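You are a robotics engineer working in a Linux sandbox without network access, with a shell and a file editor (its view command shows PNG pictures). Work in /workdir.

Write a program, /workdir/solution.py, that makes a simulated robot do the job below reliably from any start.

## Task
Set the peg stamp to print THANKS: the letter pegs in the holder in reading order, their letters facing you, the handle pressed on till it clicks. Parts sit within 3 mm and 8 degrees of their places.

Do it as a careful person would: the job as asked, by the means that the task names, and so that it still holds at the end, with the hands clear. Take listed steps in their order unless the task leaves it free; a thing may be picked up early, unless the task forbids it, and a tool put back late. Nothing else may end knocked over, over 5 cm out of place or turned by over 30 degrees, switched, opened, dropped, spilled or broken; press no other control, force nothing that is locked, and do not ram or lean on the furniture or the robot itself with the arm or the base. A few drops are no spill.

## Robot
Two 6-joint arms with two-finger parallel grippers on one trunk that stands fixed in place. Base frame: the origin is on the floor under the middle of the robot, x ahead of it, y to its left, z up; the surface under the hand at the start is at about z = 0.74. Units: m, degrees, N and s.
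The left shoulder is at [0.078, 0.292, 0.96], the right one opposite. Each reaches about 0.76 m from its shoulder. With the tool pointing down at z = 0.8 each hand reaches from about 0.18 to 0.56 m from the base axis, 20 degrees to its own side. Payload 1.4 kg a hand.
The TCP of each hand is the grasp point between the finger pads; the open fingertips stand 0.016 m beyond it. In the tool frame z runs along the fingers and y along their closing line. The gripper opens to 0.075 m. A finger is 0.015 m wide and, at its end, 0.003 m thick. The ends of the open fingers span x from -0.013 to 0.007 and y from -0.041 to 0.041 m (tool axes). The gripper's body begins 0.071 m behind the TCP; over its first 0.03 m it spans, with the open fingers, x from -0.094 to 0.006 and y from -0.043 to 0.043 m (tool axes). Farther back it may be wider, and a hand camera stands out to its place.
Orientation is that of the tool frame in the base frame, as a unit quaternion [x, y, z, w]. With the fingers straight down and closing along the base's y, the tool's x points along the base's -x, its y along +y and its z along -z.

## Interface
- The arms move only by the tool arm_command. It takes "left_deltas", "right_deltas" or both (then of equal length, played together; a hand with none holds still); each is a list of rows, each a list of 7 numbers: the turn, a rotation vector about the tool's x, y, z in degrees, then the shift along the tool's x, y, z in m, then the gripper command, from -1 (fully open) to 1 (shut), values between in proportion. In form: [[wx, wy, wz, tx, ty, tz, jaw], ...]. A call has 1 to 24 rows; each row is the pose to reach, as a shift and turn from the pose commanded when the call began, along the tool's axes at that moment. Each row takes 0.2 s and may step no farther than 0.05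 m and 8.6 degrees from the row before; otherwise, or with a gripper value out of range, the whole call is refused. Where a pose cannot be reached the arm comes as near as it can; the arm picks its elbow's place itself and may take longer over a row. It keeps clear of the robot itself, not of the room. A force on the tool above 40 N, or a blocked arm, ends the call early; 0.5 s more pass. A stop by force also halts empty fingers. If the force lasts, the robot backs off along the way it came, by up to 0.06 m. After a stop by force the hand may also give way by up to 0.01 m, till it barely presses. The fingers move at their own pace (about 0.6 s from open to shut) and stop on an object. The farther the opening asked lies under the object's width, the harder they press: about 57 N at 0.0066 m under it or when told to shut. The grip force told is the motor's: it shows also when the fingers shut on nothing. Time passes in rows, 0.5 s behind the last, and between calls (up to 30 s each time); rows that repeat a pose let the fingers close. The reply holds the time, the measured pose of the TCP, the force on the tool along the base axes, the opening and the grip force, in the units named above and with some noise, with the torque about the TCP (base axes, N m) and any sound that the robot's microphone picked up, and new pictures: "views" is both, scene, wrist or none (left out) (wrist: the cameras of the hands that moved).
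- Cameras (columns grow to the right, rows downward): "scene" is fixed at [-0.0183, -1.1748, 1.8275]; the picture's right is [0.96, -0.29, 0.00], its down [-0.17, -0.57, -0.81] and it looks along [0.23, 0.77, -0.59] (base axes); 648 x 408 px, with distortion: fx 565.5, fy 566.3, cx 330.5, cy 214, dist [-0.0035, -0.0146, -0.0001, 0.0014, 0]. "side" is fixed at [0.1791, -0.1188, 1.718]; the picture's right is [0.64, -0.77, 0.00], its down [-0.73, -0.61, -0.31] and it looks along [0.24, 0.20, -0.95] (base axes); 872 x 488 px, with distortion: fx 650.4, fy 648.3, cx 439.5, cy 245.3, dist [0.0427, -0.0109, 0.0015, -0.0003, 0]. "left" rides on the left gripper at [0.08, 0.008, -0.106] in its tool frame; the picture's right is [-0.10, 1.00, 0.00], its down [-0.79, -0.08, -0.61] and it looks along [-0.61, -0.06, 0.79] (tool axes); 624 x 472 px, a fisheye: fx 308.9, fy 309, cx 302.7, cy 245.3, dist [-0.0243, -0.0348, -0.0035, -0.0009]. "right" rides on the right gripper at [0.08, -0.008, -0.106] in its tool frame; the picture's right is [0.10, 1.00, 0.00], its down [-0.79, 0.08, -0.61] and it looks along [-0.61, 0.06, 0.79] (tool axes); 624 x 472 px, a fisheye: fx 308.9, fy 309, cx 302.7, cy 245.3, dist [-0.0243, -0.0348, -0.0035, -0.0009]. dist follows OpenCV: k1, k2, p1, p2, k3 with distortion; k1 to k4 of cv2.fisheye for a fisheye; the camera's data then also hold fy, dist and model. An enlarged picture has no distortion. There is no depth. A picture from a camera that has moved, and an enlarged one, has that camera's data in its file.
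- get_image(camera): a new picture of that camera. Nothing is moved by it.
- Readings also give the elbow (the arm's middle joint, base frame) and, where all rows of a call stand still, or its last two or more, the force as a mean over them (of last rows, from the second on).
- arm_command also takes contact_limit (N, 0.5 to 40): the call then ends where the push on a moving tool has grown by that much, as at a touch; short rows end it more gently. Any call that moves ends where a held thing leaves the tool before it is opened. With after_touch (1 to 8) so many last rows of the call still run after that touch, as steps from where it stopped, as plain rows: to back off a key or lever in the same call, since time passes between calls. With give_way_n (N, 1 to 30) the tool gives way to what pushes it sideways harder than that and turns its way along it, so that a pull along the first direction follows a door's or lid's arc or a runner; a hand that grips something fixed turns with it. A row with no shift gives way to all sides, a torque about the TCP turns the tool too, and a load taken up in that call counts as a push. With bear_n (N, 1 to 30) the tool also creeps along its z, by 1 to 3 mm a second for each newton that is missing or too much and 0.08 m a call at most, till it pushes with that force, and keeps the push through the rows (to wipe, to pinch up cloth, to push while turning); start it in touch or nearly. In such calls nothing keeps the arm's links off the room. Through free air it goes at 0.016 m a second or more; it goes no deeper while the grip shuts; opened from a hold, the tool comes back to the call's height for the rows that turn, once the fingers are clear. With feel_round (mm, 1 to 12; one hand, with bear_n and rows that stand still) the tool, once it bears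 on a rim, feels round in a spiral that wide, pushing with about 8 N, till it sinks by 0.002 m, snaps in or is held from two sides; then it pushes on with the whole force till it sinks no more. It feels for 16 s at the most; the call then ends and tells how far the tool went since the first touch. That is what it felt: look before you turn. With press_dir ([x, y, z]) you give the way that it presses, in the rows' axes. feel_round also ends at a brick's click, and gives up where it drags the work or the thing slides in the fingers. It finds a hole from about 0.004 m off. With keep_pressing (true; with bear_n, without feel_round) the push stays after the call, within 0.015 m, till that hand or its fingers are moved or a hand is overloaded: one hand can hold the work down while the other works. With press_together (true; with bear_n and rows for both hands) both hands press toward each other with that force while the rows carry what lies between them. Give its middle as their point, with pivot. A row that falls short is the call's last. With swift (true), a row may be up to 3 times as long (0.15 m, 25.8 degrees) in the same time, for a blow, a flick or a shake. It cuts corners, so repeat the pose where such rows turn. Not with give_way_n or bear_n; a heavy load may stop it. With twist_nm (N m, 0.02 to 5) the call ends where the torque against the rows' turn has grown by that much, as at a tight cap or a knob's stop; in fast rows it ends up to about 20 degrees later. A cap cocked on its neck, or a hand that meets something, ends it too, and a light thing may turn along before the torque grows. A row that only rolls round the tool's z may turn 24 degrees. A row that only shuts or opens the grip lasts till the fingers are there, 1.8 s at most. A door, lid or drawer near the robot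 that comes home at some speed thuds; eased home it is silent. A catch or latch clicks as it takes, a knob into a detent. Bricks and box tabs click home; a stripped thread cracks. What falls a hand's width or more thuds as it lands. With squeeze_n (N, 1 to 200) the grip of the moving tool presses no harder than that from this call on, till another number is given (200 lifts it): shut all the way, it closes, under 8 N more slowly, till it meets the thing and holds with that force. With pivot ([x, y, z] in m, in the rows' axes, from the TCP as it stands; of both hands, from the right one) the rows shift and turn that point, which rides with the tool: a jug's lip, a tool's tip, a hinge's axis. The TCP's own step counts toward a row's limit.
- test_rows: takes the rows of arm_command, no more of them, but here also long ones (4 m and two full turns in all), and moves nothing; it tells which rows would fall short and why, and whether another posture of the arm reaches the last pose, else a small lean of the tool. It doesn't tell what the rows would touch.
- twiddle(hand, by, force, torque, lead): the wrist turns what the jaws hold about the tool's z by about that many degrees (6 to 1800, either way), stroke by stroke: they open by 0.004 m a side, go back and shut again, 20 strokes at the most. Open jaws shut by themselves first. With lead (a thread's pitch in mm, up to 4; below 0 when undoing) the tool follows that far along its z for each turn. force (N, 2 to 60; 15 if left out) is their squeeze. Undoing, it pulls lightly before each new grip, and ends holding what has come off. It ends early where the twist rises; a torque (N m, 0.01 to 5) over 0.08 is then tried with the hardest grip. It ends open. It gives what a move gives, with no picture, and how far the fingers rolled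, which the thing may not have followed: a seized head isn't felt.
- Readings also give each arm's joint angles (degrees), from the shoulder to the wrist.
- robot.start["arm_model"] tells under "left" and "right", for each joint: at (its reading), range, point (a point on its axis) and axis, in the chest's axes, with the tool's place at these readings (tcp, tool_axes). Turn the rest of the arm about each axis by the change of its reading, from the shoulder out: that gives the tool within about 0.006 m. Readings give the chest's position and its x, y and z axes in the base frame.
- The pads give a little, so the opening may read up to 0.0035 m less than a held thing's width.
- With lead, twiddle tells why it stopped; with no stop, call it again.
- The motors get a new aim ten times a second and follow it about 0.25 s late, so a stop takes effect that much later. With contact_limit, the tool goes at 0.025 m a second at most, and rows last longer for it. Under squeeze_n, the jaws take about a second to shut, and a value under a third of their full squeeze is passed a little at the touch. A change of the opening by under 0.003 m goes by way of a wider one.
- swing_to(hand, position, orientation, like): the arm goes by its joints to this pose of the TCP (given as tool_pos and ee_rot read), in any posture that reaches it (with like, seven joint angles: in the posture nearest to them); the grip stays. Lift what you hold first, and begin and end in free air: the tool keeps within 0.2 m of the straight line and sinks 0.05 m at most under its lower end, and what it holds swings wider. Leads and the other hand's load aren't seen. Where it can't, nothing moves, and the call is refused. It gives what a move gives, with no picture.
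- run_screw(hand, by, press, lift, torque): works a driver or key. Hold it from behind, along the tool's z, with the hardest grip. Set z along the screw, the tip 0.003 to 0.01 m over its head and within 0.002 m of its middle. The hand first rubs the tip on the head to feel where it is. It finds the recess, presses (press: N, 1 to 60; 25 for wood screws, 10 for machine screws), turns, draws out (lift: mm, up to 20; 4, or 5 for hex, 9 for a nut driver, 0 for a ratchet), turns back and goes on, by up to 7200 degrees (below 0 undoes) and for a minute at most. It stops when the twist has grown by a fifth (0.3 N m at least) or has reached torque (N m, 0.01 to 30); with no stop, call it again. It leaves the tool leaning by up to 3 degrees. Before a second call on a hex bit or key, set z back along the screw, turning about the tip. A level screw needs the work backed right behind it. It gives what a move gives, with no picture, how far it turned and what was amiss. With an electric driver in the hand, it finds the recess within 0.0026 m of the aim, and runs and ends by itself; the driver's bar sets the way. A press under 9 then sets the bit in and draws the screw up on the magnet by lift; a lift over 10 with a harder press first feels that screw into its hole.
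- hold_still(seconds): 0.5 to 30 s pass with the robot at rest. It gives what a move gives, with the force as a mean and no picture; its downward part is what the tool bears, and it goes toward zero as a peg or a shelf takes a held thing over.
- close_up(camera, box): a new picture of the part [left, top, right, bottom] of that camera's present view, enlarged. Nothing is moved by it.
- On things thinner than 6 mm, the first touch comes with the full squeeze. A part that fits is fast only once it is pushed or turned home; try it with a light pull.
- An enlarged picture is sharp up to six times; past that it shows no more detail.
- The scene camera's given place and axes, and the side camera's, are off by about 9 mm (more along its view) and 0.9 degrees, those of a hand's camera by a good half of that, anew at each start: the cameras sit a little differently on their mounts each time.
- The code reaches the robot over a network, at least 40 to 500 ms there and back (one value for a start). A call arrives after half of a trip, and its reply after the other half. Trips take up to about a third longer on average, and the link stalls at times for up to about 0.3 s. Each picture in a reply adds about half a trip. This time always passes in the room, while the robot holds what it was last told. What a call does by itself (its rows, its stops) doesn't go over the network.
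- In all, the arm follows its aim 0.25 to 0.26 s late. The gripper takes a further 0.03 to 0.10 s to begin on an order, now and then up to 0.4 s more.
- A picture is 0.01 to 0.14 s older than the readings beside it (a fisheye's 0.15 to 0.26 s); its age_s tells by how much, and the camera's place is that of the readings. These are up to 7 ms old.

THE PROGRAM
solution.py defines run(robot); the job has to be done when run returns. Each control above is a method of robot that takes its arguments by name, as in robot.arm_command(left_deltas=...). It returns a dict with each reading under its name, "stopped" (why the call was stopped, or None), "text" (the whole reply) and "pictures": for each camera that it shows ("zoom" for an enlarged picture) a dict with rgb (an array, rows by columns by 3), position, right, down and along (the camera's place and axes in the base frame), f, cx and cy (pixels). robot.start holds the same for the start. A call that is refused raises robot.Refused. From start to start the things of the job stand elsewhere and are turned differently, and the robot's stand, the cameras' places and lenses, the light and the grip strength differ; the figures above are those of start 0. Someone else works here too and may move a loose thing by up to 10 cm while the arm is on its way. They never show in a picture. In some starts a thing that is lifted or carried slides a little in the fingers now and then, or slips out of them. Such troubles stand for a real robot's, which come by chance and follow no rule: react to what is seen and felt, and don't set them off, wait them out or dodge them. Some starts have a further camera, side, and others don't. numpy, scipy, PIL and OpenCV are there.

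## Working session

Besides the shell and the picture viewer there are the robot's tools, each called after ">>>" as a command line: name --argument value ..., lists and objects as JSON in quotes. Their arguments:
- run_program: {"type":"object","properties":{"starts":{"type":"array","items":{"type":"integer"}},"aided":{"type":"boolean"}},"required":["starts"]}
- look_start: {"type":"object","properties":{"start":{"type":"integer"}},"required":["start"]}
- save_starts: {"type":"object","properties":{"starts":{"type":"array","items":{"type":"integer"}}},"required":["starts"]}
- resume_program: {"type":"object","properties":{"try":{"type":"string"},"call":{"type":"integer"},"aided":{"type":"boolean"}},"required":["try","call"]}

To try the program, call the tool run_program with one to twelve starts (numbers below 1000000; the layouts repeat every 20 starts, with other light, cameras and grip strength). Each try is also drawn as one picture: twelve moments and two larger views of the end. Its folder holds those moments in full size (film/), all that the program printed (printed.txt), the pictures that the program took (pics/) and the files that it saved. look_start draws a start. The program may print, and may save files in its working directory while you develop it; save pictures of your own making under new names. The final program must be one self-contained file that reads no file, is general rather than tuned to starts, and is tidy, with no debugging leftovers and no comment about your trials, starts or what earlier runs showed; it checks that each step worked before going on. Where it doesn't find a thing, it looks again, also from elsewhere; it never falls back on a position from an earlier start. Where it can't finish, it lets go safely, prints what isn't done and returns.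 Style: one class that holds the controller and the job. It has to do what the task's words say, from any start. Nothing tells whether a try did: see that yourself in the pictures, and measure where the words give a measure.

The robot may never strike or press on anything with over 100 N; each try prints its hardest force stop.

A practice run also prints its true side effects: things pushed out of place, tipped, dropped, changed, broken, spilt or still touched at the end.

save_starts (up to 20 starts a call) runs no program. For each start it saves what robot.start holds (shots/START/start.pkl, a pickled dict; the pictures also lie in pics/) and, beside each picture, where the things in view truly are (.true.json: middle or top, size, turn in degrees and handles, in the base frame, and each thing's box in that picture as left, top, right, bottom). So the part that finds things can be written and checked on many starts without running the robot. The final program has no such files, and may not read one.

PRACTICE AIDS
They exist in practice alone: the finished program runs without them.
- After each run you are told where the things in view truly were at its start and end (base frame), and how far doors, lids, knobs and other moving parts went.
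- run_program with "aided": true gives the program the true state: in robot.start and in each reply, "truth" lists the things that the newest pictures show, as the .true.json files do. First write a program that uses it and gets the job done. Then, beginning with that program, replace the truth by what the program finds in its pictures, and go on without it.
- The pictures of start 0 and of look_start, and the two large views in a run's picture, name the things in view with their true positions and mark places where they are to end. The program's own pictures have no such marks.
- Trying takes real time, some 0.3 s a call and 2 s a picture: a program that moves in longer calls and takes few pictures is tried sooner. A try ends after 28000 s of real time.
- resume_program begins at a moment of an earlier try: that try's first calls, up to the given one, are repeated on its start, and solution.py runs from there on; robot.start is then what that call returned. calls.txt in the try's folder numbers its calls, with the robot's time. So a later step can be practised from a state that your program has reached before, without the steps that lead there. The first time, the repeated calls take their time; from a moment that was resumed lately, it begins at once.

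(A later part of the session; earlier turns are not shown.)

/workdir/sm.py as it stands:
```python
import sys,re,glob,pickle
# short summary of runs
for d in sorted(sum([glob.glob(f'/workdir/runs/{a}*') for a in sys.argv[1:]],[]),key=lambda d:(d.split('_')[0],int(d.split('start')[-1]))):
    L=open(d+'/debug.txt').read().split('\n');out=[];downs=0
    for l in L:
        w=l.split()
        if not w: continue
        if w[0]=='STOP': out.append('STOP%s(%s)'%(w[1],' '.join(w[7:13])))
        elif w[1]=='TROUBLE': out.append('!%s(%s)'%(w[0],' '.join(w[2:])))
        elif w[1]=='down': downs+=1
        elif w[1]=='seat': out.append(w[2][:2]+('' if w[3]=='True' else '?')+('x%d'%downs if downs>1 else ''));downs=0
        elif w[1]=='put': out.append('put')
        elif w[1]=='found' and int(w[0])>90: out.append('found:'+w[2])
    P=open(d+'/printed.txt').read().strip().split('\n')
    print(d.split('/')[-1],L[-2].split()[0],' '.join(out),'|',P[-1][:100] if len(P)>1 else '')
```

>>> run_program --starts '[40,43,44,45,47,48,51,52,53,54,55,56]' --aided true

```text
start 40: the program ran to its end; ended at 691 s after 324 calls; force stops 0; side effects: none; picture: runs/021_start40/film.png
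truly, at the start (base frame, m): letter peg middle [0.378, 0.126, 0.761], turned -140.0 degrees; letter peg middle [0.269, -0.049, 0.761], turned 138.0 degrees; letter peg middle [0.29, 0.089, 0.761], turned -15.0 degrees; letter peg middle [0.315, 0.251, 0.761], turned -28.0 degrees; letter peg middle [0.584, -0.072, 0.761], turned -146.0 degrees; letter peg middle [0.479, -0.073, 0.761], turned 48.0 degrees; stamp handle middle [0.505, 0.052, 0.79], turned -107.0 degrees; letter rack middle [0.425, -0.17, 0.75], turned -90.0 degrees; peg holder middle [0.425, 0.015, 0.758], turned -90.0 degrees; letter rack middle [0.425, 0.2, 0.75], turned -90.0 degrees; handle rest middle [0.505, 0.052, 0.749], turned -107.0 degrees; pink postal box right inner wall middle [0.373, 0.418, 0.741], turned to 0.0 degrees (shut 90.0, open 0.0); pink postal box right wall top middle [0.373, 0.444, 0.741], turned to 0.0 degrees (shut 90.0, open 0.0); pink postal box right front ear middle [0.297, 0.474, 0.741], turned to -0.0 degrees (shut 90.0, open 0.0); pink postal box right outer wall middle [0.373, 0.47, 0.741], turned to 0.0 degrees (shut 90.0, open 0.0); dispenser rod middle [0.522, -0.441, 0.766], turned -57.0 degrees
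truly, at the end (base frame, m): letter peg middle [0.426, 0.064, 0.767], turned -90.0 degrees; letter peg middle [0.425, 0.044, 0.767], turned -90.0 degrees; letter peg middle [0.425, 0.025, 0.767], turned -90.0 degrees; letter peg middle [0.425, 0.004, 0.767], turned -90.0 degrees; letter peg middle [0.425, -0.015, 0.767], turned -90.0 degrees; letter peg middle [0.426, -0.035, 0.767], turned -89.0 degrees; stamp handle middle [0.425, 0.015, 0.8], turned -90.0 degrees; pink postal box right front ear middle [0.297, 0.474, 0.741], turned to -0.0 degrees (shut 90.0, open 0.0); pink postal box right wall top middle [0.373, 0.444, 0.741], turned to 0.0 degrees (shut 90.0, open 0.0); pink postal box right inner wall middle [0.373, 0.418, 0.741], turned to 0.0 degrees (shut 90.0, open 0.0); pink postal box right outer wall middle [0.373, 0.47, 0.741], turned to 0.0 degrees (shut 90.0, open 0.0); pink postal box front wall middle [0.296, 0.585, 0.741], turned to 0.0 degrees (shut 90.0, open 0.0); pink postal box middle [0.373, 0.585, 0.741], turned -90.0 degrees; pink postal box right back ear middle [0.449, 0.474, 0.741], turned to 0.0 degrees (shut 90.0, open 0.0); pink postal box back wall middle [0.45, 0.585, 0.741], turned to -0.0 degrees (shut 90.0, open 0.0); dispenser rod middle [0.522, -0.441, 0.766], turned -57.0 degrees
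truly, parts that move: pink postal box right inner wall turns from 90 (shut) to 0 (open) degrees: 0 at the start, 0 to 0 on the way, 0 at the end; pink postal box right wall top turns from 90 (shut) to 0 (open) degrees: 0 at the start, 0 to 0 on the way, 0 at the end; pink postal box right front ear turns from 90 (shut) to 0 (open) degrees: -0 at the start, -0 to -0 on the way, -0 at the end; pink postal box right outer wall turns from 90 (shut) to 0 (open) degrees: 0 at the start, 0 to 0 on the way, 0 at the end; pink postal box front wall turns from 90 (shut) to 0 (open) degrees: 0 at the start, 0 to 0 on the way, 0 at the end; pink postal box right back ear turns from 90 (shut) to 0 (open) degrees: 0 at the start, 0 to 0 on the way, 0 at the end; pink postal box back wall turns from 90 (shut) to 0 (open) degrees: -0 at the start, -0 to -0 on the way, -0 at the end; pink postal box right lid wing turns from 90 (shut) to 0 (open) degrees: 0 at the start, 0 to 0 on the way, 0 at the end
The stamp is set to THANKS.

start 43: the program ran to its end; ended at 612 s after 355 calls; force stops 0; side effects: none; picture: runs/021_start43/film.png
truly, at the start (base frame, m): letter peg middle [0.315, 0.063, 0.761], turned -92.0 degrees; letter peg middle [0.385, 0.063, 0.761], turned 45.0 degrees; letter peg middle [0.63, 0.055, 0.761], turned 31.0 degrees; letter peg middle [0.428, 0.076, 0.761], turned 156.0 degrees; letter peg middle [0.337, 0.189, 0.761], turned -3.0 degrees; letter peg middle [0.636, 0.177, 0.761], turned 132.0 degrees; stamp handle middle [0.475, -0.185, 0.756], turned -13.0 degrees; letter rack middle [0.505, -0.132, 0.75], turned -99.0 degrees; peg holder middle [0.475, 0.065, 0.758], turned -90.0 degrees; letter rack middle [0.475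, 0.25, 0.75], turned -90.0 degrees; handle rest middle [0.575, 0.065, 0.749], turned -90.0 degrees; dispenser rod middle [0.572, -0.391, 0.766], turned -57.0 degrees; pink postal box right inner wall middle [0.423, 0.468, 0.741], turned to 0.0 degrees (shut 90.0, open 0.0); pink postal box right wall top middle [0.423, 0.494, 0.741], turned to 0.0 degrees (shut 90.0, open 0.0); pink postal box right front ear middle [0.347, 0.524, 0.741], turned to -0.0 degrees (shut 90.0, open 0.0)
truly, at the end (base frame, m): letter peg middle [0.474, 0.115, 0.767], turned -90.0 degrees; letter peg middle [0.475, 0.095, 0.767], turned -90.0 degrees; letter peg middle [0.475, 0.076, 0.767], turned -90.0 degrees; letter peg middle [0.475, 0.056, 0.767], turned -91.0 degrees; letter peg middle [0.475, 0.036, 0.767], turned -91.0 degrees; letter peg middle [0.475, 0.016, 0.767], turned -89.0 degrees; stamp handle middle [0.475, 0.066, 0.8], turned 90.0 degrees; pink postal box right front ear middle [0.347, 0.524, 0.741], turned to -0.0 degrees (shut 90.0, open 0.0); pink postal box right inner wall middle [0.423, 0.468, 0.741], turned to 0.0 degrees (shut 90.0, open 0.0); pink postal box right wall top middle [0.423, 0.494, 0.741], turned to 0.0 degrees (shut 90.0, open 0.0); pink postal box right outer wall middle [0.423, 0.52, 0.741], turned to 0.0 degrees (shut 90.0, open 0.0); pink postal box front wall middle [0.346, 0.635, 0.741], turned to 0.0 degrees (shut 90.0, open 0.0); pink postal box middle [0.423, 0.635, 0.741], turned -90.0 degrees; pink postal box right back ear middle [0.499, 0.524, 0.741], turned to 0.0 degrees (shut 90.0, open 0.0); letter rack middle [0.475, 0.25, 0.75], turned -90.0 degrees; dispenser rod middle [0.572, -0.391, 0.766], turned -57.0 degrees
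truly, parts that move: pink postal box right inner wall turns from 90 (shut) to 0 (open) degrees: 0 at the start, 0 to 0 on the way, 0 at the end; pink postal box right wall top turns from 90 (shut) to 0 (open) degrees: 0 at the start, 0 to 0 on the way, 0 at the end; pink postal box right front ear turns from 90 (shut) to 0 (open) degrees: -0 at the start, -0 to -0 on the way, -0 at the end; pink postal box right back ear turns from 90 (shut) to 0 (open) degrees: 0 at the start, 0 to 0 on the way, 0 at the end; pink postal box right outer wall turns from 90 (shut) to 0 (open) degrees: 0 at the start, 0 to 0 on the way, 0 at the end; pink postal box front wall turns from 90 (shut) to 0 (open) degrees: 0 at the start, 0 to 0 on the way, 0 at the end; pink postal box back wall turns from 90 (shut) to 0 (open) degrees: -0 at the start, -0 to -0 on the way, -0 at the end; pink postal box right lid wing turns from 90 (shut) to 0 (open) degrees: 0 at the start, 0 to 0 on the way, 0 at the end
The stamp is set to THANKS.

start 44: the program ran to its end; ended at 664 s after 385 calls; force stops 0; side effects: none; picture: runs/021_start44/film.png
truly, at the start (base frame, m): letter peg middle [0.612, 0.317, 0.761], turned 100.0 degrees; letter peg middle [0.381, -0.165, 0.761], turned 10.0 degrees; letter peg middle [0.529, -0.171, 0.761], turned 18.0 degrees; letter peg middle [0.444, 0.074, 0.761], turned -18.0 degrees; letter peg middle [0.392, -0.084, 0.761], turned 18.0 degrees; letter peg middle [0.589, 0.188, 0.761], turned -69.0 degrees; stamp handle middle [0.683, 0.022, 0.761], turned 78.0 degrees; letter rack middle [0.525, 0.25, 0.75], turned -90.0 degrees; letter rack middle [0.525, -0.12, 0.75], turned -90.0 degrees; peg holder middle [0.525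, 0.065, 0.758], turned -90.0 degrees; pink postal box right inner wall middle [0.473, 0.468, 0.741], turned to 0.0 degrees (shut 90.0, open 0.0); pink postal box right wall top middle [0.473, 0.494, 0.741], turned to 0.0 degrees (shut 90.0, open 0.0); pink postal box right front ear middle [0.397, 0.524, 0.741], turned to -0.0 degrees (shut 90.0, open 0.0); handle rest middle [0.625, 0.065, 0.749], turned -90.0 degrees; pink postal box right outer wall middle [0.473, 0.52, 0.741], turned to 0.0 degrees (shut 90.0, open 0.0); pink postal box right back ear middle [0.549, 0.524, 0.741], turned to 0.0 degrees (shut 90.0, open 0.0)
truly, at the end (base frame, m): letter peg middle [0.525, 0.115, 0.767], turned -90.0 degrees; letter peg middle [0.526, 0.095, 0.767], turned -90.0 degrees; letter peg middle [0.526, 0.075, 0.767], turned -90.0 degrees; letter peg middle [0.525, 0.055, 0.767], turned -88.0 degrees; letter peg middle [0.526, 0.036, 0.767], turned -89.0 degrees; letter peg middle [0.526, 0.016, 0.767], turned -89.0 degrees; stamp handle middle [0.525, 0.065, 0.8], turned 90.0 degrees; pink postal box right front ear middle [0.397, 0.524, 0.741], turned to -0.0 degrees (shut 90.0, open 0.0); pink postal box right inner wall middle [0.473, 0.468, 0.741], turned to 0.0 degrees (shut 90.0, open 0.0); pink postal box right wall top middle [0.473, 0.494, 0.741], turned to 0.0 degrees (shut 90.0, open 0.0); pink postal box right outer wall middle [0.473, 0.52, 0.741], turned to 0.0 degrees (shut 90.0, open 0.0); pink postal box front wall middle [0.396, 0.635, 0.741], turned to 0.0 degrees (shut 90.0, open 0.0); pink postal box middle [0.473, 0.635, 0.741], turned -90.0 degrees; pink postal box right back ear middle [0.549, 0.524, 0.741], turned to 0.0 degrees (shut 90.0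, open 0.0); letter rack middle [0.525, 0.25, 0.75], turned -90.0 degrees; pink postal box left front ear middle [0.397, 0.747, 0.741], turned to -0.0 degrees (shut 90.0, open 0.0)
truly, parts that move: pink postal box right inner wall turns from 90 (shut) to 0 (open) degrees: 0 at the start, 0 to 0 on the way, 0 at the end; pink postal box right wall top turns from 90 (shut) to 0 (open) degrees: 0 at the start, 0 to 0 on the way, 0 at the end; pink postal box right front ear turns from 90 (shut) to 0 (open) degrees: -0 at the start, -0 to -0 on the way, -0 at the end; pink postal box right outer wall turns from 90 (shut) to 0 (open) degrees: 0 at the start, 0 to 0 on the way, 0 at the end; pink postal box right back ear turns from 90 (shut) to 0 (open) degrees: 0 at the start, 0 to 0 on the way, 0 at the end; pink postal box front wall turns from 90 (shut) to 0 (open) degrees: 0 at the start, 0 to 0 on the way, 0 at the end; pink postal box left front ear turns from 90 (shut) to 0 (open) degrees: -0 at the start, -0 to -0 on the way, -0 at the end; pink postal box right lid wing turns from 90 (shut) to 0 (open) degrees: 0 at the start, 0 to 0 on the way, 0 at the end
Setback: there is no way to move handle.
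The stamp is set to THANKS.

start 45: the program ran to its end; ended at 771 s after 427 calls; force stops 0; side effects: none; picture: runs/021_start45/film.png
truly, at the start (base frame, m): letter peg middle [0.407, 0.012, 0.761], turned -67.0 degrees; letter peg middle [0.586, -0.098, 0.761], turned -143.0 degrees; letter peg middle [0.342, -0.132, 0.761], turned 68.0 degrees; letter peg middle [0.314, 0.046, 0.761], turned 102.0 degrees; letter peg middle [0.361, -0.034, 0.761], turned -168.0 degrees; letter peg middle [0.32, 0.084, 0.761], turned 32.0 degrees; stamp handle middle [0.314, 0.24, 0.753], turned -90.0 degrees; peg holder middle [0.475, 0.065, 0.758], turned -90.0 degrees; letter rack middle [0.475, 0.25, 0.75], turned -90.0 degrees; letter rack middle [0.475, -0.12, 0.75], turned -90.0 degrees; handle rest middle [0.575, 0.065, 0.749], turned -90.0 degrees; pink postal box right inner wall middle [0.423, 0.468, 0.741], turned to 0.0 degrees (shut 90.0, open 0.0); pink postal box right wall top middle [0.423, 0.494, 0.741], turned to 0.0 degrees (shut 90.0, open 0.0); pink postal box right front ear middle [0.347, 0.524, 0.741], turned to -0.0 degrees (shut 90.0, open 0.0); pink postal box right outer wall middle [0.423, 0.52, 0.741], turned to 0.0 degrees (shut 90.0, open 0.0)
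truly, at the end (base frame, m): letter peg middle [0.476, 0.114, 0.767], turned -90.0 degrees; letter peg middle [0.475, 0.094, 0.767], turned -90.0 degrees; letter peg middle [0.475, 0.075, 0.767], turned -90.0 degrees; letter peg middle [0.476, 0.055, 0.767], turned -90.0 degrees; letter peg middle [0.476, 0.036, 0.767], turned -90.0 degrees; letter peg middle [0.476, 0.015, 0.767], turned -90.0 degrees; stamp handle middle [0.476, 0.065, 0.8], turned 90.0 degrees; pink postal box right front ear middle [0.347, 0.524, 0.741], turned to -0.0 degrees (shut 90.0, open 0.0); pink postal box right inner wall middle [0.423, 0.468, 0.741], turned to 0.0 degrees (shut 90.0, open 0.0); pink postal box right wall top middle [0.423, 0.494, 0.741], turned to 0.0 degrees (shut 90.0, open 0.0); pink postal box right outer wall middle [0.423, 0.52, 0.741], turned to 0.0 degrees (shut 90.0, open 0.0); pink postal box front wall middle [0.346, 0.635, 0.741], turned to 0.0 degrees (shut 90.0, open 0.0); pink postal box middle [0.423, 0.635, 0.741], turned -90.0 degrees; pink postal box right back ear middle [0.499, 0.524, 0.741], turned to 0.0 degrees (shut 90.0, open 0.0); letter rack middle [0.475, 0.25, 0.75], turned -90.0 degrees; dispenser rod middle [0.572, -0.391, 0.766], turned -57.0 degrees
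truly, parts that move: pink postal box right inner wall turns from 90 (shut) to 0 (open) degrees: 0 at the start, 0 to 0 on the way, 0 at the end; pink postal box right wall top turns from 90 (shut) to 0 (open) degrees: 0 at the start, 0 to 0 on the way, 0 at the end; pink postal box right front ear turns from 90 (shut) to 0 (open) degrees: -0 at the start, -0 to -0 on the way, -0 at the end; pink postal box right outer wall turns from 90 (shut) to 0 (open) degrees: 0 at the start, 0 to 0 on the way, 0 at the end; pink postal box right back ear turns from 90 (shut) to 0 (open) degrees: 0 at the start, 0 to 0 on the way, 0 at the end; pink postal box front wall turns from 90 (shut) to 0 (open) degrees: 0 at the start, 0 to 0 on the way, 0 at the end; pink postal box right lid wing turns from 90 (shut) to 0 (open) degrees: 0 at the start, 0 to 0 on the way, 0 at the end; pink postal box back wall turns from 90 (shut) to 0 (open) degrees: -0 at the start, -0 to -0 on the way, -0 at the end
Setback: N has left the fingers.
Setback: the word is not set right.
The stamp is set to THANKS.

start 47: the program ran to its end; ended at 629 s after 313 calls; force stops 0; side effects: none; picture: runs/021_start47/film.png
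truly, at the start (base frame, m): letter peg middle [0.484, -0.007, 0.761], turned 30.0 degrees; letter peg middle [0.264, 0.085, 0.761], turned 96.0 degrees; letter peg middle [0.275, 0.122, 0.761], turned 27.0 degrees; letter peg middle [0.548, 0.286, 0.761], turned -85.0 degrees; letter peg middle [0.318, 0.044, 0.761], turned 50.0 degrees; letter peg middle [0.337, 0.114, 0.761], turned 48.0 degrees; stamp handle middle [0.574, 0.157, 0.768], turned -81.0 degrees; letter rack middle [0.425, 0.3, 0.75], turned -90.0 degrees; letter rack middle [0.425, -0.07, 0.75], turned -90.0 degrees; peg holder middle [0.425, 0.115, 0.758], turned -90.0 degrees; handle rest middle [0.525, 0.115, 0.749], turned -90.0 degrees; pink postal box right inner wall middle [0.373, 0.518, 0.741], turned to 0.0 degrees (shut 90.0, open 0.0); pink postal box right wall top middle [0.373, 0.544, 0.741], turned to 0.0 degrees (shut 90.0, open 0.0); pink postal box right outer wall middle [0.373, 0.57, 0.741], turned to 0.0 degrees (shut 90.0, open 0.0); pink postal box right front ear middle [0.297, 0.574, 0.741], turned to -0.0 degrees (shut 90.0, open 0.0); dispenser rod middle [0.522, -0.341, 0.766], turned -57.0 degrees
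truly, at the end (base frame, m): letter peg middle [0.425, 0.165, 0.767], turned -90.0 degrees; letter peg middle [0.425, 0.145, 0.767], turned -89.0 degrees; letter peg middle [0.425, 0.125, 0.767], turned -90.0 degrees; letter peg middle [0.426, 0.105, 0.767], turned -89.0 degrees; letter peg middle [0.425, 0.086, 0.767], turned -90.0 degrees; letter peg middle [0.426, 0.065, 0.767], turned -90.0 degrees; stamp handle middle [0.425, 0.115, 0.8], turned -90.0 degrees; letter rack middle [0.425, 0.3, 0.75], turned -90.0 degrees; pink postal box front wall middle [0.296, 0.685, 0.741], turned to 0.0 degrees (shut 90.0, open 0.0); pink postal box middle [0.373, 0.685, 0.741], turned -90.0 degrees; dispenser rod middle [0.522, -0.341, 0.766], turned -57.0 degrees; rod rest middle [0.55, -0.345, 0.753], turned -90.0 degrees; rod knob middle [0.576, -0.386, 0.764], turned 87.0 degrees; pink postal box back wall middle [0.45, 0.685, 0.741], turned to -0.0 degrees (shut 90.0, open 0.0); ribbon dispenser stand middle [0.56, -0.595, 0.774], turned -90.0 degrees; peg holder middle [0.425, 0.115, 0.758], turned -90.0 degrees
truly, parts that move: pink postal box right inner wall turns from 90 (shut) to 0 (open) degrees: 0 at the start, 0 to 0 on the way, 0 at the end; pink postal box right wall top turns from 90 (shut) to 0 (open) degrees: 0 at the start, 0 to 0 on the way, 0 at the end; pink postal box right outer wall turns from 90 (shut) to 0 (open) degrees: 0 at the start, 0 to 0 on the way, 0 at the end; pink postal box right front ear turns from 90 (shut) to 0 (open) degrees: -0 at the start, -0 to -0 on the way, -0 at the end; pink postal box right back ear turns from 90 (shut) to 0 (open) degrees: 0 at the start, 0 to 0 on the way, 0 at the end; pink postal box front wall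 turns from 90 (shut) to 0 (open) degrees: 0 at the start, 0 to 0 on the way, 0 at the end; pink postal box right lid wing turns from 90 (shut) to 0 (open) degrees: 0 at the start, 0 to 0 on the way, 0 at the end; pink postal box lid turns from 90 (shut) to 0 (open) degrees: -0 at the start, -0 to -0 on the way, -0 at the end
The stamp is set to THANKS.

start 48: the program ran to its end; ended at 706 s after 377 calls; force stops 0; side effects: none; picture: runs/021_start48/film.png
truly, at the start (base frame, m): letter peg middle [0.253, 0.143, 0.761], turned -179.0 degrees; letter peg middle [0.256, -0.022, 0.761], turned 157.0 degrees; letter peg middle [0.292, 0.045, 0.761], turned 80.0 degrees; letter peg middle [0.279, 0.085, 0.761], turned 33.0 degrees; letter peg middle [0.498, -0.196, 0.761], turned -76.0 degrees; letter peg middle [0.516, 0.184, 0.761], turned 150.0 degrees; stamp handle middle [0.504, 0.001, 0.753], turned 112.0 degrees; peg holder middle [0.375, -0.035, 0.758], turned -90.0 degrees; letter rack middle [0.375, -0.22, 0.75], turned -90.0 degrees; handle rest middle [0.438, -0.047, 0.749], turned -86.0 degrees; letter rack middle [0.375, 0.15, 0.75], turned -90.0 degrees; leaflet middle [0.663, -0.063, 0.873], turned -87.0 degrees; pink postal box right inner wall middle [0.323, 0.368, 0.741], turned to 0.0 degrees (shut 90.0, open 0.0); dispenser rod middle [0.472, -0.491, 0.766], turned -57.0 degrees; pink postal box right wall top middle [0.323, 0.394, 0.741], turned to 0.0 degrees (shut 90.0, open 0.0); pink postal box right front ear middle [0.247, 0.424, 0.741], turned to -0.0 degrees (shut 90.0, open 0.0)
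truly, at the end (base frame, m): letter peg middle [0.375, 0.015, 0.767], turned -90.0 degrees; letter peg middle [0.376, -0.005, 0.767], turned -90.0 degrees; letter peg middle [0.376, -0.026, 0.767], turned -90.0 degrees; letter peg middle [0.375, -0.045, 0.767], turned -89.0 degrees; letter peg middle [0.376, -0.065, 0.767], turned -91.0 degrees; letter peg middle [0.376, -0.084, 0.767], turned -90.0 degrees; stamp handle middle [0.375, -0.035, 0.8], turned 90.0 degrees; pink postal box right front ear middle [0.247, 0.424, 0.741], turned to -0.0 degrees (shut 90.0, open 0.0); pink postal box right outer wall middle [0.323, 0.42, 0.741], turned to 0.0 degrees (shut 90.0, open 0.0); pink postal box front wall middle [0.246, 0.535, 0.741], turned to 0.0 degrees (shut 90.0, open 0.0); pink postal box right wall top middle [0.323, 0.394, 0.741], turned to 0.0 degrees (shut 90.0, open 0.0); pink postal box right inner wall middle [0.323, 0.368, 0.741], turned to 0.0 degrees (shut 90.0, open 0.0); pink postal box middle [0.323, 0.535, 0.741], turned -90.0 degrees; pink postal box right back ear middle [0.399, 0.424, 0.741], turned to 0.0 degrees (shut 90.0, open 0.0); pink postal box back wall middle [0.4, 0.535, 0.741], turned to -0.0 degrees (shut 90.0, open 0.0); dispenser rod middle [0.472, -0.491, 0.766], turned -57.0 degrees
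truly, parts that move: pink postal box right inner wall turns from 90 (shut) to 0 (open) degrees: 0 at the start, 0 to 0 on the way, 0 at the end; pink postal box right wall top turns from 90 (shut) to 0 (open) degrees: 0 at the start, 0 to 0 on the way, 0 at the end; pink postal box right front ear turns from 90 (shut) to 0 (open) degrees: -0 at the start, -0 to -0 on the way, -0 at the end; pink postal box right outer wall turns from 90 (shut) to 0 (open) degrees: 0 at the start, 0 to 0 on the way, 0 at the end; pink postal box right back ear turns from 90 (shut) to 0 (open) degrees: 0 at the start, 0 to 0 on the way, 0 at the end; pink postal box front wall turns from 90 (shut) to 0 (open) degrees: 0 at the start, 0 to 0 on the way, 0 at the end; pink postal box back wall turns from 90 (shut) to 0 (open) degrees: -0 at the start, -0 to -0 on the way, -0 at the end; pink postal box right lid wing turns from 90 (shut) to 0 (open) degrees: 0 at the start, 0 to 0 on the way, 0 at the end
Setback: the word is not set right.
The stamp is set to THANKS.

start 51: the program ran to its end; ended at 633 s after 345 calls; force stops 0; side effects: none; picture: runs/021_start51/film.png
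truly, at the start (base frame, m): letter peg middle [0.395, -0.053, 0.761], turned 36.0 degrees; letter peg middle [0.348, 0.01, 0.761], turned 27.0 degrees; letter peg middle [0.612, -0.249, 0.761], turned 78.0 degrees; letter peg middle [0.32, 0.068, 0.761], turned 129.0 degrees; letter peg middle [0.378, -0.2, 0.761], turned 41.0 degrees; letter peg middle [0.562, -0.201, 0.761], turned 59.0 degrees; stamp handle middle [0.646, -0.12, 0.761], turned -94.0 degrees; pink postal box right front ear middle [0.347, 0.374, 0.741], turned to -0.0 degrees (shut 90.0, open 0.0); pink postal box front wall middle [0.346, 0.485, 0.741], turned to 0.0 degrees (shut 90.0, open 0.0); pink postal box right outer wall middle [0.423, 0.37, 0.741], turned to 0.0 degrees (shut 90.0, open 0.0); pink postal box right wall top middle [0.423, 0.344, 0.741], turned to 0.0 degrees (shut 90.0, open 0.0); pink postal box middle [0.423, 0.485, 0.741], turned -90.0 degrees; pink postal box right inner wall middle [0.423, 0.318, 0.741], turned to 0.0 degrees (shut 90.0, open 0.0); pink postal box left front ear middle [0.347, 0.596, 0.741], turned to -0.0 degrees (shut 90.0, open 0.0); pink postal box right back ear middle [0.499, 0.374, 0.741], turned to 0.0 degrees (shut 90.0, open 0.0); pink postal box back wall middle [0.501, 0.485, 0.741], turned to -0.0 degrees (shut 90.0, open 0.0)
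truly, at the end (base frame, m): letter peg middle [0.476, -0.035, 0.767], turned -90.0 degrees; letter peg middle [0.475, -0.055, 0.767], turned -90.0 degrees; letter peg middle [0.475, -0.075, 0.767], turned -90.0 degrees; letter peg middle [0.476, -0.095, 0.767], turned -90.0 degrees; letter peg middle [0.475, -0.114, 0.767], turned -90.0 degrees; letter peg middle [0.476, -0.134, 0.767], turned -90.0 degrees; stamp handle middle [0.476, -0.084, 0.8], turned -90.0 degrees; pink postal box front wall middle [0.346, 0.485, 0.741], turned to 0.0 degrees (shut 90.0, open 0.0); pink postal box right front ear middle [0.347, 0.374, 0.741], turned to -0.0 degrees (shut 90.0, open 0.0); pink postal box middle [0.423, 0.485, 0.741], turned -90.0 degrees; pink postal box right outer wall middle [0.423, 0.37, 0.741], turned to 0.0 degrees (shut 90.0, open 0.0); pink postal box right wall top middle [0.423, 0.344, 0.741], turned to 0.0 degrees (shut 90.0, open 0.0); pink postal box right inner wall middle [0.423, 0.318, 0.741], turned to 0.0 degrees (shut 90.0, open 0.0); pink postal box back wall middle [0.501, 0.485, 0.741], turned to -0.0 degrees (shut 90.0, open 0.0); pink postal box right back ear middle [0.499, 0.374, 0.741], turned to 0.0 degrees (shut 90.0, open 0.0); letter rack middle [0.475, -0.27, 0.75], turned -90.0 degrees
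truly, parts that move: pink postal box right front ear turns from 90 (shut) to 0 (open) degrees: -0 at the start, -0 to -0 on the way, -0 at the end; pink postal box front wall turns from 90 (shut) to 0 (open) degrees: 0 at the start, 0 to 0 on the way, 0 at the end; pink postal box right outer wall turns from 90 (shut) to 0 (open) degrees: 0 at the start, 0 to 0 on the way, 0 at the end; pink postal box right wall top turns from 90 (shut) to 0 (open) degrees: 0 at the start, 0 to 0 on the way, 0 at the end; pink postal box right inner wall turns from 90 (shut) to 0 (open) degrees: 0 at the start, 0 to 0 on the way, 0 at the end; pink postal box left front ear turns from 90 (shut) to 0 (open) degrees: -0 at the start, -0 to -0 on the way, -0 at the end; pink postal box right back ear turns from 90 (shut) to 0 (open) degrees: 0 at the start, 0 to 0 on the way, 0 at the end; pink postal box back wall turns from 90 (shut) to 0 (open) degrees: -0 at the start, -0 to -0 on the way, -0 at the end
The stamp is set to THANKS.

start 52: the program ran to its end; ended at 703 s after 392 calls; force stops 0; side effects: none; picture: runs/021_start52/film.png
truly, at the start (base frame, m): letter peg middle [0.566, -0.1, 0.761], turned 54.0 degrees; letter peg middle [0.333, -0.059, 0.761], turned -26.0 degrees; letter peg middle [0.459, -0.056, 0.761], turned -53.0 degrees; letter peg middle [0.573, 0.13, 0.761], turned 173.0 degrees; letter peg middle [0.521, -0.082, 0.761], turned 52.0 degrees; letter peg middle [0.468, 0.059, 0.761], turned 171.0 degrees; stamp handle middle [0.311, 0.109, 0.753], turned 67.0 degrees; peg holder middle [0.425, 0.065, 0.758], turned -90.0 degrees; letter rack middle [0.425, -0.12, 0.75], turned -90.0 degrees; letter rack middle [0.425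, 0.25, 0.75], turned -90.0 degrees; handle rest middle [0.525, 0.065, 0.749], turned -90.0 degrees; dispenser rod middle [0.522, -0.391, 0.766], turned -57.0 degrees; pink postal box right inner wall middle [0.373, 0.468, 0.741], turned to 0.0 degrees (shut 90.0, open 0.0); rod rest middle [0.55, -0.395, 0.753], turned -90.0 degrees; leaflet middle [0.718, 0.073, 0.873], turned -89.0 degrees; pink postal box right wall top middle [0.373, 0.494, 0.741], turned to 0.0 degrees (shut 90.0, open 0.0)
truly, at the end (base frame, m): letter peg middle [0.424, 0.114, 0.767], turned -89.0 degrees; letter peg middle [0.425, 0.095, 0.767], turned -89.0 degrees; letter peg middle [0.425, 0.074, 0.767], turned -90.0 degrees; letter peg middle [0.425, 0.055, 0.767], turned -90.0 degrees; letter peg middle [0.425, 0.035, 0.767], turned -90.0 degrees; letter peg middle [0.425, 0.015, 0.767], turned -91.0 degrees; stamp handle middle [0.425, 0.065, 0.8], turned 90.0 degrees; pink postal box right front ear middle [0.297, 0.524, 0.741], turned to -0.0 degrees (shut 90.0, open 0.0); pink postal box right inner wall middle [0.373, 0.468, 0.741], turned to 0.0 degrees (shut 90.0, open 0.0); pink postal box right wall top middle [0.373, 0.494, 0.741], turned to 0.0 degrees (shut 90.0, open 0.0); pink postal box right outer wall middle [0.373, 0.52, 0.741], turned to 0.0 degrees (shut 90.0, open 0.0); pink postal box front wall middle [0.296, 0.635, 0.741], turned to 0.0 degrees (shut 90.0, open 0.0); pink postal box right back ear middle [0.449, 0.524, 0.741], turned to 0.0 degrees (shut 90.0, open 0.0); pink postal box middle [0.373, 0.635, 0.741], turned -90.0 degrees; letter rack middle [0.425, 0.25, 0.75], turned -90.0 degrees; dispenser rod middle [0.522, -0.391, 0.766], turned -57.0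 degrees
truly, parts that move: pink postal box right inner wall turns from 90 (shut) to 0 (open) degrees: 0 at the start, 0 to 0 on the way, 0 at the end; pink postal box right wall top turns from 90 (shut) to 0 (open) degrees: 0 at the start, 0 to 0 on the way, 0 at the end; pink postal box right outer wall turns from 90 (shut) to 0 (open) degrees: 0 at the start, 0 to 0 on the way, 0 at the end; pink postal box right front ear turns from 90 (shut) to 0 (open) degrees: -0 at the start, -0 to -0 on the way, -0 at the end; pink postal box front wall turns from 90 (shut) to 0 (open) degrees: 0 at the start, 0 to 0 on the way, 0 at the end; pink postal box right back ear turns from 90 (shut) to 0 (open) degrees: 0 at the start, 0 to 0 on the way, 0 at the end; pink postal box right lid wing turns from 90 (shut) to 0 (open) degrees: 0 at the start, 0 to 0 on the way, 0 at the end
The stamp is set to THANKS.

start 53: the program ran to its end; ended at 628 s after 372 calls; force stops 0; side effects: none; picture: runs/021_start53/film.png
truly, at the start (base frame, m): letter peg middle [0.536, 0.231, 0.761], turned -135.0 degrees; letter peg middle [0.449, 0.139, 0.761], turned 36.0 degrees; letter peg middle [0.458, 0.026, 0.761], turned -11.0 degrees; letter peg middle [0.403, 0.135, 0.761], turned -20.0 degrees; letter peg middle [0.669, -0.045, 0.761], turned -110.0 degrees; letter peg middle [0.499, 0.372, 0.761], turned 180.0 degrees; stamp handle middle [0.666, 0.106, 0.769], turned 107.0 degrees; pink postal box right front ear middle [0.397, 0.574, 0.741], turned to -0.0 degrees (shut 90.0, open 0.0); pink postal box right inner wall middle [0.473, 0.518, 0.741], turned to 0.0 degrees (shut 90.0, open 0.0); pink postal box right wall top middle [0.473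, 0.544, 0.741], turned to 0.0 degrees (shut 90.0, open 0.0); pink postal box right outer wall middle [0.473, 0.57, 0.741], turned to 0.0 degrees (shut 90.0, open 0.0); pink postal box front wall middle [0.396, 0.685, 0.741], turned to 0.0 degrees (shut 90.0, open 0.0); letter rack middle [0.525, -0.07, 0.75], turned -90.0 degrees; pink postal box middle [0.473, 0.685, 0.741], turned -90.0 degrees; peg holder middle [0.525, 0.115, 0.758], turned -90.0 degrees; pink postal box right back ear middle [0.549, 0.574, 0.741], turned to 0.0 degrees (shut 90.0, open 0.0)
truly, at the end (base frame, m): letter peg middle [0.525, 0.164, 0.767], turned -90.0 degrees; letter peg middle [0.526, 0.145, 0.767], turned -90.0 degrees; letter peg middle [0.525, 0.124, 0.767], turned -90.0 degrees; letter peg middle [0.525, 0.105, 0.767], turned -90.0 degrees; letter peg middle [0.525, 0.085, 0.767], turned -90.0 degrees; letter peg middle [0.526, 0.066, 0.767], turned -89.0 degrees; stamp handle middle [0.525, 0.115, 0.8], turned 90.0 degrees; pink postal box right front ear middle [0.397, 0.574, 0.741], turned to -0.0 degrees (shut 90.0, open 0.0); pink postal box right inner wall middle [0.473, 0.518, 0.741], turned to 0.0 degrees (shut 90.0, open 0.0); pink postal box right wall top middle [0.473, 0.544, 0.741], turned to 0.0 degrees (shut 90.0, open 0.0); pink postal box right outer wall middle [0.473, 0.57, 0.741], turned to 0.0 degrees (shut 90.0, open 0.0); pink postal box front wall middle [0.396, 0.685, 0.741], turned to 0.0 degrees (shut 90.0, open 0.0); letter rack middle [0.525, 0.3, 0.75], turned -90.0 degrees; pink postal box right back ear middle [0.549, 0.574, 0.741], turned to 0.0 degrees (shut 90.0, open 0.0); pink postal box middle [0.473, 0.685, 0.741], turned -90.0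 degrees
truly, parts that move: pink postal box right front ear turns from 90 (shut) to 0 (open) degrees: -0 at the start, -0 to -0 on the way, -0 at the end; pink postal box right inner wall turns from 90 (shut) to 0 (open) degrees: 0 at the start, 0 to 0 on the way, 0 at the end; pink postal box right wall top turns from 90 (shut) to 0 (open) degrees: 0 at the start, 0 to 0 on the way, 0 at the end; pink postal box right outer wall turns from 90 (shut) to 0 (open) degrees: 0 at the start, 0 to 0 on the way, 0 at the end; pink postal box front wall turns from 90 (shut) to 0 (open) degrees: 0 at the start, 0 to 0 on the way, 0 at the end; pink postal box right back ear turns from 90 (shut) to 0 (open) degrees: 0 at the start, 0 to 0 on the way, 0 at the end; pink postal box left front ear turns from 90 (shut) to 0 (open) degrees: -0 at the start, -0 to -0 on the way, -0 at the end; pink postal box right lid wing turns from 90 (shut) to 0 (open) degrees: 0 at the start, 0 to 0 on the way, 0 at the end
Setback: a pose is out of reach.
The stamp is set to THANKS.

start 54: the program ran to its end; ended at 528 s after 311 calls; force stops 0; side effects: none; picture: runs/021_start54/film.png
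truly, at the start (base frame, m): letter peg middle [0.365, -0.013, 0.761], turned 127.0 degrees; letter peg middle [0.428, 0.067, 0.761], turned 78.0 degrees; letter peg middle [0.406, 0.147, 0.761], turned 179.0 degrees; letter peg middle [0.383, 0.23, 0.761], turned -48.0 degrees; letter peg middle [0.359, 0.146, 0.761], turned -34.0 degrees; letter peg middle [0.462, 0.123, 0.761], turned 48.0 degrees; stamp handle middle [0.574, -0.015, 0.764], turned 3.0 degrees; letter rack middle [0.525, 0.25, 0.75], turned -90.0 degrees; peg holder middle [0.525, 0.065, 0.758], turned -90.0 degrees; handle rest middle [0.625, 0.065, 0.749], turned -90.0 degrees; pink postal box right inner wall middle [0.473, 0.468, 0.741], turned to 0.0 degrees (shut 90.0, open 0.0); pink postal box right wall top middle [0.473, 0.494, 0.741], turned to 0.0 degrees (shut 90.0, open 0.0); pink postal box right front ear middle [0.397, 0.524, 0.741], turned to -0.0 degrees (shut 90.0, open 0.0); letter rack middle [0.525, -0.12, 0.75], turned -90.0 degrees; dispenser rod middle [0.622, -0.391, 0.766], turned -57.0 degrees; pink postal box right outer wall middle [0.473, 0.52, 0.741], turned to 0.0 degrees (shut 90.0, open 0.0)
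truly, at the end (base frame, m): letter peg middle [0.526, 0.115, 0.767], turned -90.0 degrees; letter peg middle [0.525, 0.095, 0.767], turned -90.0 degrees; letter peg middle [0.526, 0.075, 0.767], turned -89.0 degrees; letter peg middle [0.526, 0.055, 0.767], turned -90.0 degrees; letter peg middle [0.526, 0.035, 0.767], turned -90.0 degrees; letter peg middle [0.526, 0.015, 0.767], turned -90.0 degrees; stamp handle middle [0.525, 0.065, 0.8], turned -90.0 degrees; pink postal box right front ear middle [0.397, 0.524, 0.741], turned to -0.0 degrees (shut 90.0, open 0.0); pink postal box right inner wall middle [0.473, 0.468, 0.741], turned to 0.0 degrees (shut 90.0, open 0.0); pink postal box right wall top middle [0.473, 0.494, 0.741], turned to 0.0 degrees (shut 90.0, open 0.0); pink postal box right outer wall middle [0.473, 0.52, 0.741], turned to 0.0 degrees (shut 90.0, open 0.0); pink postal box front wall middle [0.396, 0.635, 0.741], turned to 0.0 degrees (shut 90.0, open 0.0); pink postal box middle [0.473, 0.635, 0.741], turned -90.0 degrees; pink postal box right back ear middle [0.549, 0.524, 0.741], turned to 0.0 degrees (shut 90.0, open 0.0); letter rack middle [0.525, 0.25, 0.75], turned -90.0 degrees; pink postal box left front ear middle [0.397, 0.747, 0.741], turned to -0.0 degrees (shut 90.0, open 0.0)
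truly, parts that move: pink postal box right inner wall turns from 90 (shut) to 0 (open) degrees: 0 at the start, 0 to 0 on the way, 0 at the end; pink postal box right wall top turns from 90 (shut) to 0 (open) degrees: 0 at the start, 0 to 0 on the way, 0 at the end; pink postal box right front ear turns from 90 (shut) to 0 (open) degrees: -0 at the start, -0 to -0 on the way, -0 at the end; pink postal box right outer wall turns from 90 (shut) to 0 (open) degrees: 0 at the start, 0 to 0 on the way, 0 at the end; pink postal box right back ear turns from 90 (shut) to 0 (open) degrees: 0 at the start, 0 to 0 on the way, 0 at the end; pink postal box front wall turns from 90 (shut) to 0 (open) degrees: 0 at the start, 0 to 0 on the way, 0 at the end; pink postal box left front ear turns from 90 (shut) to 0 (open) degrees: -0 at the start, -0 to -0 on the way, -0 at the end
The stamp is set to THANKS.

start 55: the program ran to its end; ended at 691 s after 327 calls; force stops 0; side effects: none; picture: runs/021_start55/film.png
truly, at the start (base frame, m): letter peg middle [0.32, 0.103, 0.761], turned -11.0 degrees; letter peg middle [0.297, 0.189, 0.761], turned -112.0 degrees; letter peg middle [0.563, -0.035, 0.761], turned -10.0 degrees; letter peg middle [0.301, 0.313, 0.761], turned -65.0 degrees; letter peg middle [0.283, -0.17, 0.761], turned 79.0 degrees; letter peg middle [0.418, 0.353, 0.761], turned 97.0 degrees; stamp handle middle [0.52, 0.089, 0.79], turned -100.0 degrees; letter rack middle [0.425, 0.25, 0.75], turned -90.0 degrees; letter rack middle [0.425, -0.12, 0.75], turned -90.0 degrees; peg holder middle [0.425, 0.065, 0.758], turned -90.0 degrees; handle rest middle [0.52, 0.089, 0.749], turned -100.0 degrees; pink postal box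 right inner wall middle [0.373, 0.468, 0.741], turned to 0.0 degrees (shut 90.0, open 0.0); dispenser rod middle [0.522, -0.391, 0.766], turned -57.0 degrees; pink postal box right wall top middle [0.373, 0.494, 0.741], turned to 0.0 degrees (shut 90.0, open 0.0); leaflet middle [0.699, 0.05, 0.873], turned -86.0 degrees; pink postal box right outer wall middle [0.373, 0.52, 0.741], turned to 0.0 degrees (shut 90.0, open 0.0)
truly, at the end (base frame, m): letter peg middle [0.425, 0.115, 0.767], turned -90.0 degrees; letter peg middle [0.425, 0.095, 0.767], turned -91.0 degrees; letter peg middle [0.425, 0.075, 0.767], turned -90.0 degrees; letter peg middle [0.425, 0.055, 0.767], turned -90.0 degrees; letter peg middle [0.425, 0.036, 0.767], turned -90.0 degrees; letter peg middle [0.424, 0.016, 0.767], turned -91.0 degrees; stamp handle middle [0.425, 0.065, 0.8], turned 90.0 degrees; pink postal box right front ear middle [0.297, 0.524, 0.741], turned to -0.0 degrees (shut 90.0, open 0.0); pink postal box right inner wall middle [0.373, 0.468, 0.741], turned to 0.0 degrees (shut 90.0, open 0.0); pink postal box right wall top middle [0.373, 0.494, 0.741], turned to 0.0 degrees (shut 90.0, open 0.0); pink postal box right outer wall middle [0.373, 0.52, 0.741], turned to 0.0 degrees (shut 90.0, open 0.0); pink postal box front wall middle [0.296, 0.635, 0.741], turned to 0.0 degrees (shut 90.0, open 0.0); pink postal box right back ear middle [0.449, 0.524, 0.741], turned to 0.0 degrees (shut 90.0, open 0.0); pink postal box middle [0.373, 0.635, 0.741], turned -90.0 degrees; letter rack middle [0.425, 0.25, 0.75], turned -90.0 degrees; dispenser rod middle [0.522, -0.391, 0.766], turned -57.0 degrees
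truly, parts that move: pink postal box right inner wall turns from 90 (shut) to 0 (open) degrees: 0 at the start, 0 to 0 on the way, 0 at the end; pink postal box right wall top turns from 90 (shut) to 0 (open) degrees: 0 at the start, 0 to 0 on the way, 0 at the end; pink postal box right outer wall turns from 90 (shut) to 0 (open) degrees: 0 at the start, 0 to 0 on the way, 0 at the end; pink postal box right back ear turns from 90 (shut) to 0 (open) degrees: 0 at the start, 0 to 0 on the way, 0 at the end; pink postal box right front ear turns from 90 (shut) to 0 (open) degrees: -0 at the start, -0 to -0 on the way, -0 at the end; pink postal box front wall turns from 90 (shut) to 0 (open) degrees: 0 at the start, 0 to 0 on the way, 0 at the end; pink postal box back wall turns from 90 (shut) to 0 (open) degrees: -0 at the start, -0 to -0 on the way, -0 at the end; pink postal box right lid wing turns from 90 (shut) to 0 (open) degrees: 0 at the start, 0 to 0 on the way, 0 at the end
The stamp is set to THANKS.

start 56: the program ran to its end; ended at 639 s after 361 calls; force stops 0; side effects: none; picture: runs/021_start56/film.png
truly, at the start (base frame, m): letter peg middle [0.415, -0.091, 0.761], turned 176.0 degrees; letter peg middle [0.298, -0.011, 0.761], turned 131.0 degrees; letter peg middle [0.297, 0.052, 0.761], turned -167.0 degrees; letter peg middle [0.205, 0.205, 0.761], turned 176.0 degrees; letter peg middle [0.247, 0.141, 0.761], turned 85.0 degrees; letter peg middle [0.269, -0.119, 0.761], turned 8.0 degrees; stamp handle middle [0.547, -0.012, 0.765], turned 100.0 degrees; letter rack middle [0.375, -0.17, 0.75], turned -90.0 degrees; peg holder middle [0.375, 0.015, 0.758], turned -90.0 degrees; letter rack middle [0.375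, 0.2, 0.75], turned -90.0 degrees; handle rest middle [0.475, 0.015, 0.749], turned -90.0 degrees; pink postal box right inner wall middle [0.323, 0.418, 0.741], turned to 0.0 degrees (shut 90.0, open 0.0); dispenser rod middle [0.472, -0.441, 0.766], turned -57.0 degrees; leaflet middle [0.667, 0.04, 0.873], turned -89.0 degrees; pink postal box right wall top middle [0.323, 0.444, 0.741], turned to 0.0 degrees (shut 90.0, open 0.0); pink postal box right outer wall middle [0.323, 0.47, 0.741], turned to 0.0 degrees (shut 90.0, open 0.0)
truly, at the end (base frame, m): letter peg middle [0.376, 0.066, 0.767], turned -90.0 degrees; letter peg middle [0.375, 0.045, 0.767], turned -90.0 degrees; letter peg middle [0.376, 0.026, 0.767], turned -89.0 degrees; letter peg middle [0.376, 0.005, 0.767], turned -90.0 degrees; letter peg middle [0.376, -0.014, 0.767], turned -90.0 degrees; letter peg middle [0.376, -0.034, 0.767], turned -90.0 degrees; stamp handle middle [0.376, 0.016, 0.8], turned 90.0 degrees; pink postal box right inner wall middle [0.323, 0.418, 0.741], turned to 0.0 degrees (shut 90.0, open 0.0); pink postal box right wall top middle [0.323, 0.444, 0.741], turned to 0.0 degrees (shut 90.0, open 0.0); pink postal box right outer wall middle [0.323, 0.47, 0.741], turned to 0.0 degrees (shut 90.0, open 0.0); pink postal box right back ear middle [0.399, 0.474, 0.741], turned to 0.0 degrees (shut 90.0, open 0.0); pink postal box front wall middle [0.246, 0.585, 0.741], turned to 0.0 degrees (shut 90.0, open 0.0); pink postal box middle [0.323, 0.585, 0.741], turned -90.0 degrees; dispenser rod middle [0.472, -0.441, 0.766], turned -57.0 degrees; pink postal box back wall middle [0.4, 0.585, 0.741], turned to -0.0 degrees (shut 90.0, open 0.0); pink postal box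 right lid wing middle [0.479, 0.485, 0.741], turned to 0.0 degrees (shut 90.0, open 0.0)
truly, parts that move: pink postal box right inner wall turns from 90 (shut) to 0 (open) degrees: 0 at the start, 0 to 0 on the way, 0 at the end; pink postal box right wall top turns from 90 (shut) to 0 (open) degrees: 0 at the start, 0 to 0 on the way, 0 at the end; pink postal box right outer wall turns from 90 (shut) to 0 (open) degrees: 0 at the start, 0 to 0 on the way, 0 at the end; pink postal box right front ear turns from 90 (shut) to 0 (open) degrees: -0 at the start, -0 to -0 on the way, -0 at the end; pink postal box right back ear turns from 90 (shut) to 0 (open) degrees: 0 at the start, 0 to 0 on the way, 0 at the end; pink postal box front wall turns from 90 (shut) to 0 (open) degrees: 0 at the start, 0 to 0 on the way, 0 at the end; pink postal box back wall turns from 90 (shut) to 0 (open) degrees: -0 at the start, -0 to -0 on the way, -0 at the end; pink postal box right lid wing turns from 90 (shut) to 0 (open) degrees: 0 at the start, 0 to 0 on the way, 0 at the end
The stamp is set to THANKS.
```

```bash
cd /workdir; python sm.py 021; cat t29.py; cat lg.py
```

```text
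021_start40 323 T Hx6 Ax2 N K put S T H A N K S ha | 
021_start43 354 T H put A N Kx2 put S T H A N K S ha | 
021_start44 384 put T H put Ax2 N K S T H A N K S !319(RuntimeError('there is no way to move handle')) put ha | The stamp is set to THANKS.
021_start45 426 Tx4 H put Ax2 STOP210(hand): the held thing left the) !210(RuntimeError('N has left the fingers')) found:N put put N K S T? H A N K S !360(RuntimeError('the word is not set right')) T H A N K S put ha | The stamp is set to THANKS.
021_start47 312 T H A N K S T H A N K S put ha | 
021_start48 376 T H put A N K put S T H A? N K S !307(RuntimeError('the word is not set right')) T H A N K S put ha | The stamp is set to THANKS.
021_start51 344 T H put A Nx3 K S T H A N K S put ha | 
021_start52 391 put T H A put N put K S T H A N K S put ha | 
021_start53 371 T H A N !223(RuntimeError('a pose is out of reach')) put K Sx2 T H A N K S put ha | The stamp is set to THANKS.
021_start54 310 T H A N K S T H A N K S put ha | 
021_start55 326 Tx3 H A Nx2 put K S T H A N K S ha | 
021_start56 360 T H Ax5 put N Kx2 S T H A N K S put ha | 
import pickle,glob,sys,numpy as np
for d in sorted(sum([glob.glob(f'runs/{a}*') for a in sys.argv[1:]],[])):
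    try: L=pickle.load(open(d+'/log.pkl','rb'))
    except Exception: continue
    known=[];out=[]
    for i,(n,k,r) in enumerate(L):
        if not r.get('pictures'): continue
        tools=[np.array([x[2][h+'_tool_pos'] for x in L[max(0,i-14):i+1] if h+'_tool_pos' in x[2]]) for h in('left','right')]
        for t in r.get('truth') or []:
            if 'size' not in t or not any(w in t['name'] for w in('peg','rack','handle')): continue
            c=np.array(t['centre'])
            if all(nm!=t['name'] or np.linalg.norm(c-p)>.004 for nm,p in known):
                known.append((t['name'],c))
                dist=min(np.linalg.norm(T-c,axis=1).min() for T in tools if len(T))
                if i>0 and dist>(.035 if 'handle' not in t['name'] else .06): out.append((i,t['name'],c.round(3).tolist(),round(float(dist),3)))
    print(d,out)
import sys,pickle,numpy as np
np.set_printoptions(precision=3,suppress=True,linewidth=220)
d=sys.argv[1];a,b=int(sys.argv[2]),int(sys.argv[3])
L=pickle.load(open('/workdir/runs/'+d+'/log.pkl','rb'))
for i in range(a,min(b+1,len(L))):
    n,k,r=L[i]
    if n=='arm_command':
        h='left' if 'left_deltas' in k else 'right';rows=np.array(k[h+'_deltas'])
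        extra={x:y for x,y in k.items() if 'deltas' not in x}
        t=r['text'];note=[l for l in t.split('\n') if any(w in l for w in ('reach','stop','heard','short','clear'))]
        print(i,'t%.1f'%r['clock'],h[0],len(rows),'last',np.r_[rows[-1][:3].round(1),(rows[-1][3:6]*1e3).round(1)],'jaw%.2f'%rows[-1][6],'->',np.array(r[h+'_tool_pos']),'F',np.array(r[h+'_contact_force']).round(1),'w%.1f'%(r[h+'_gripper_width']*1e3),extra or '',r['stopped'] or '',r.get('heard') or '', ' | '.join(note)[:int(sys.argv[4]) if len(sys.argv)>4 else 160])
    else: print(i,n,k)
```

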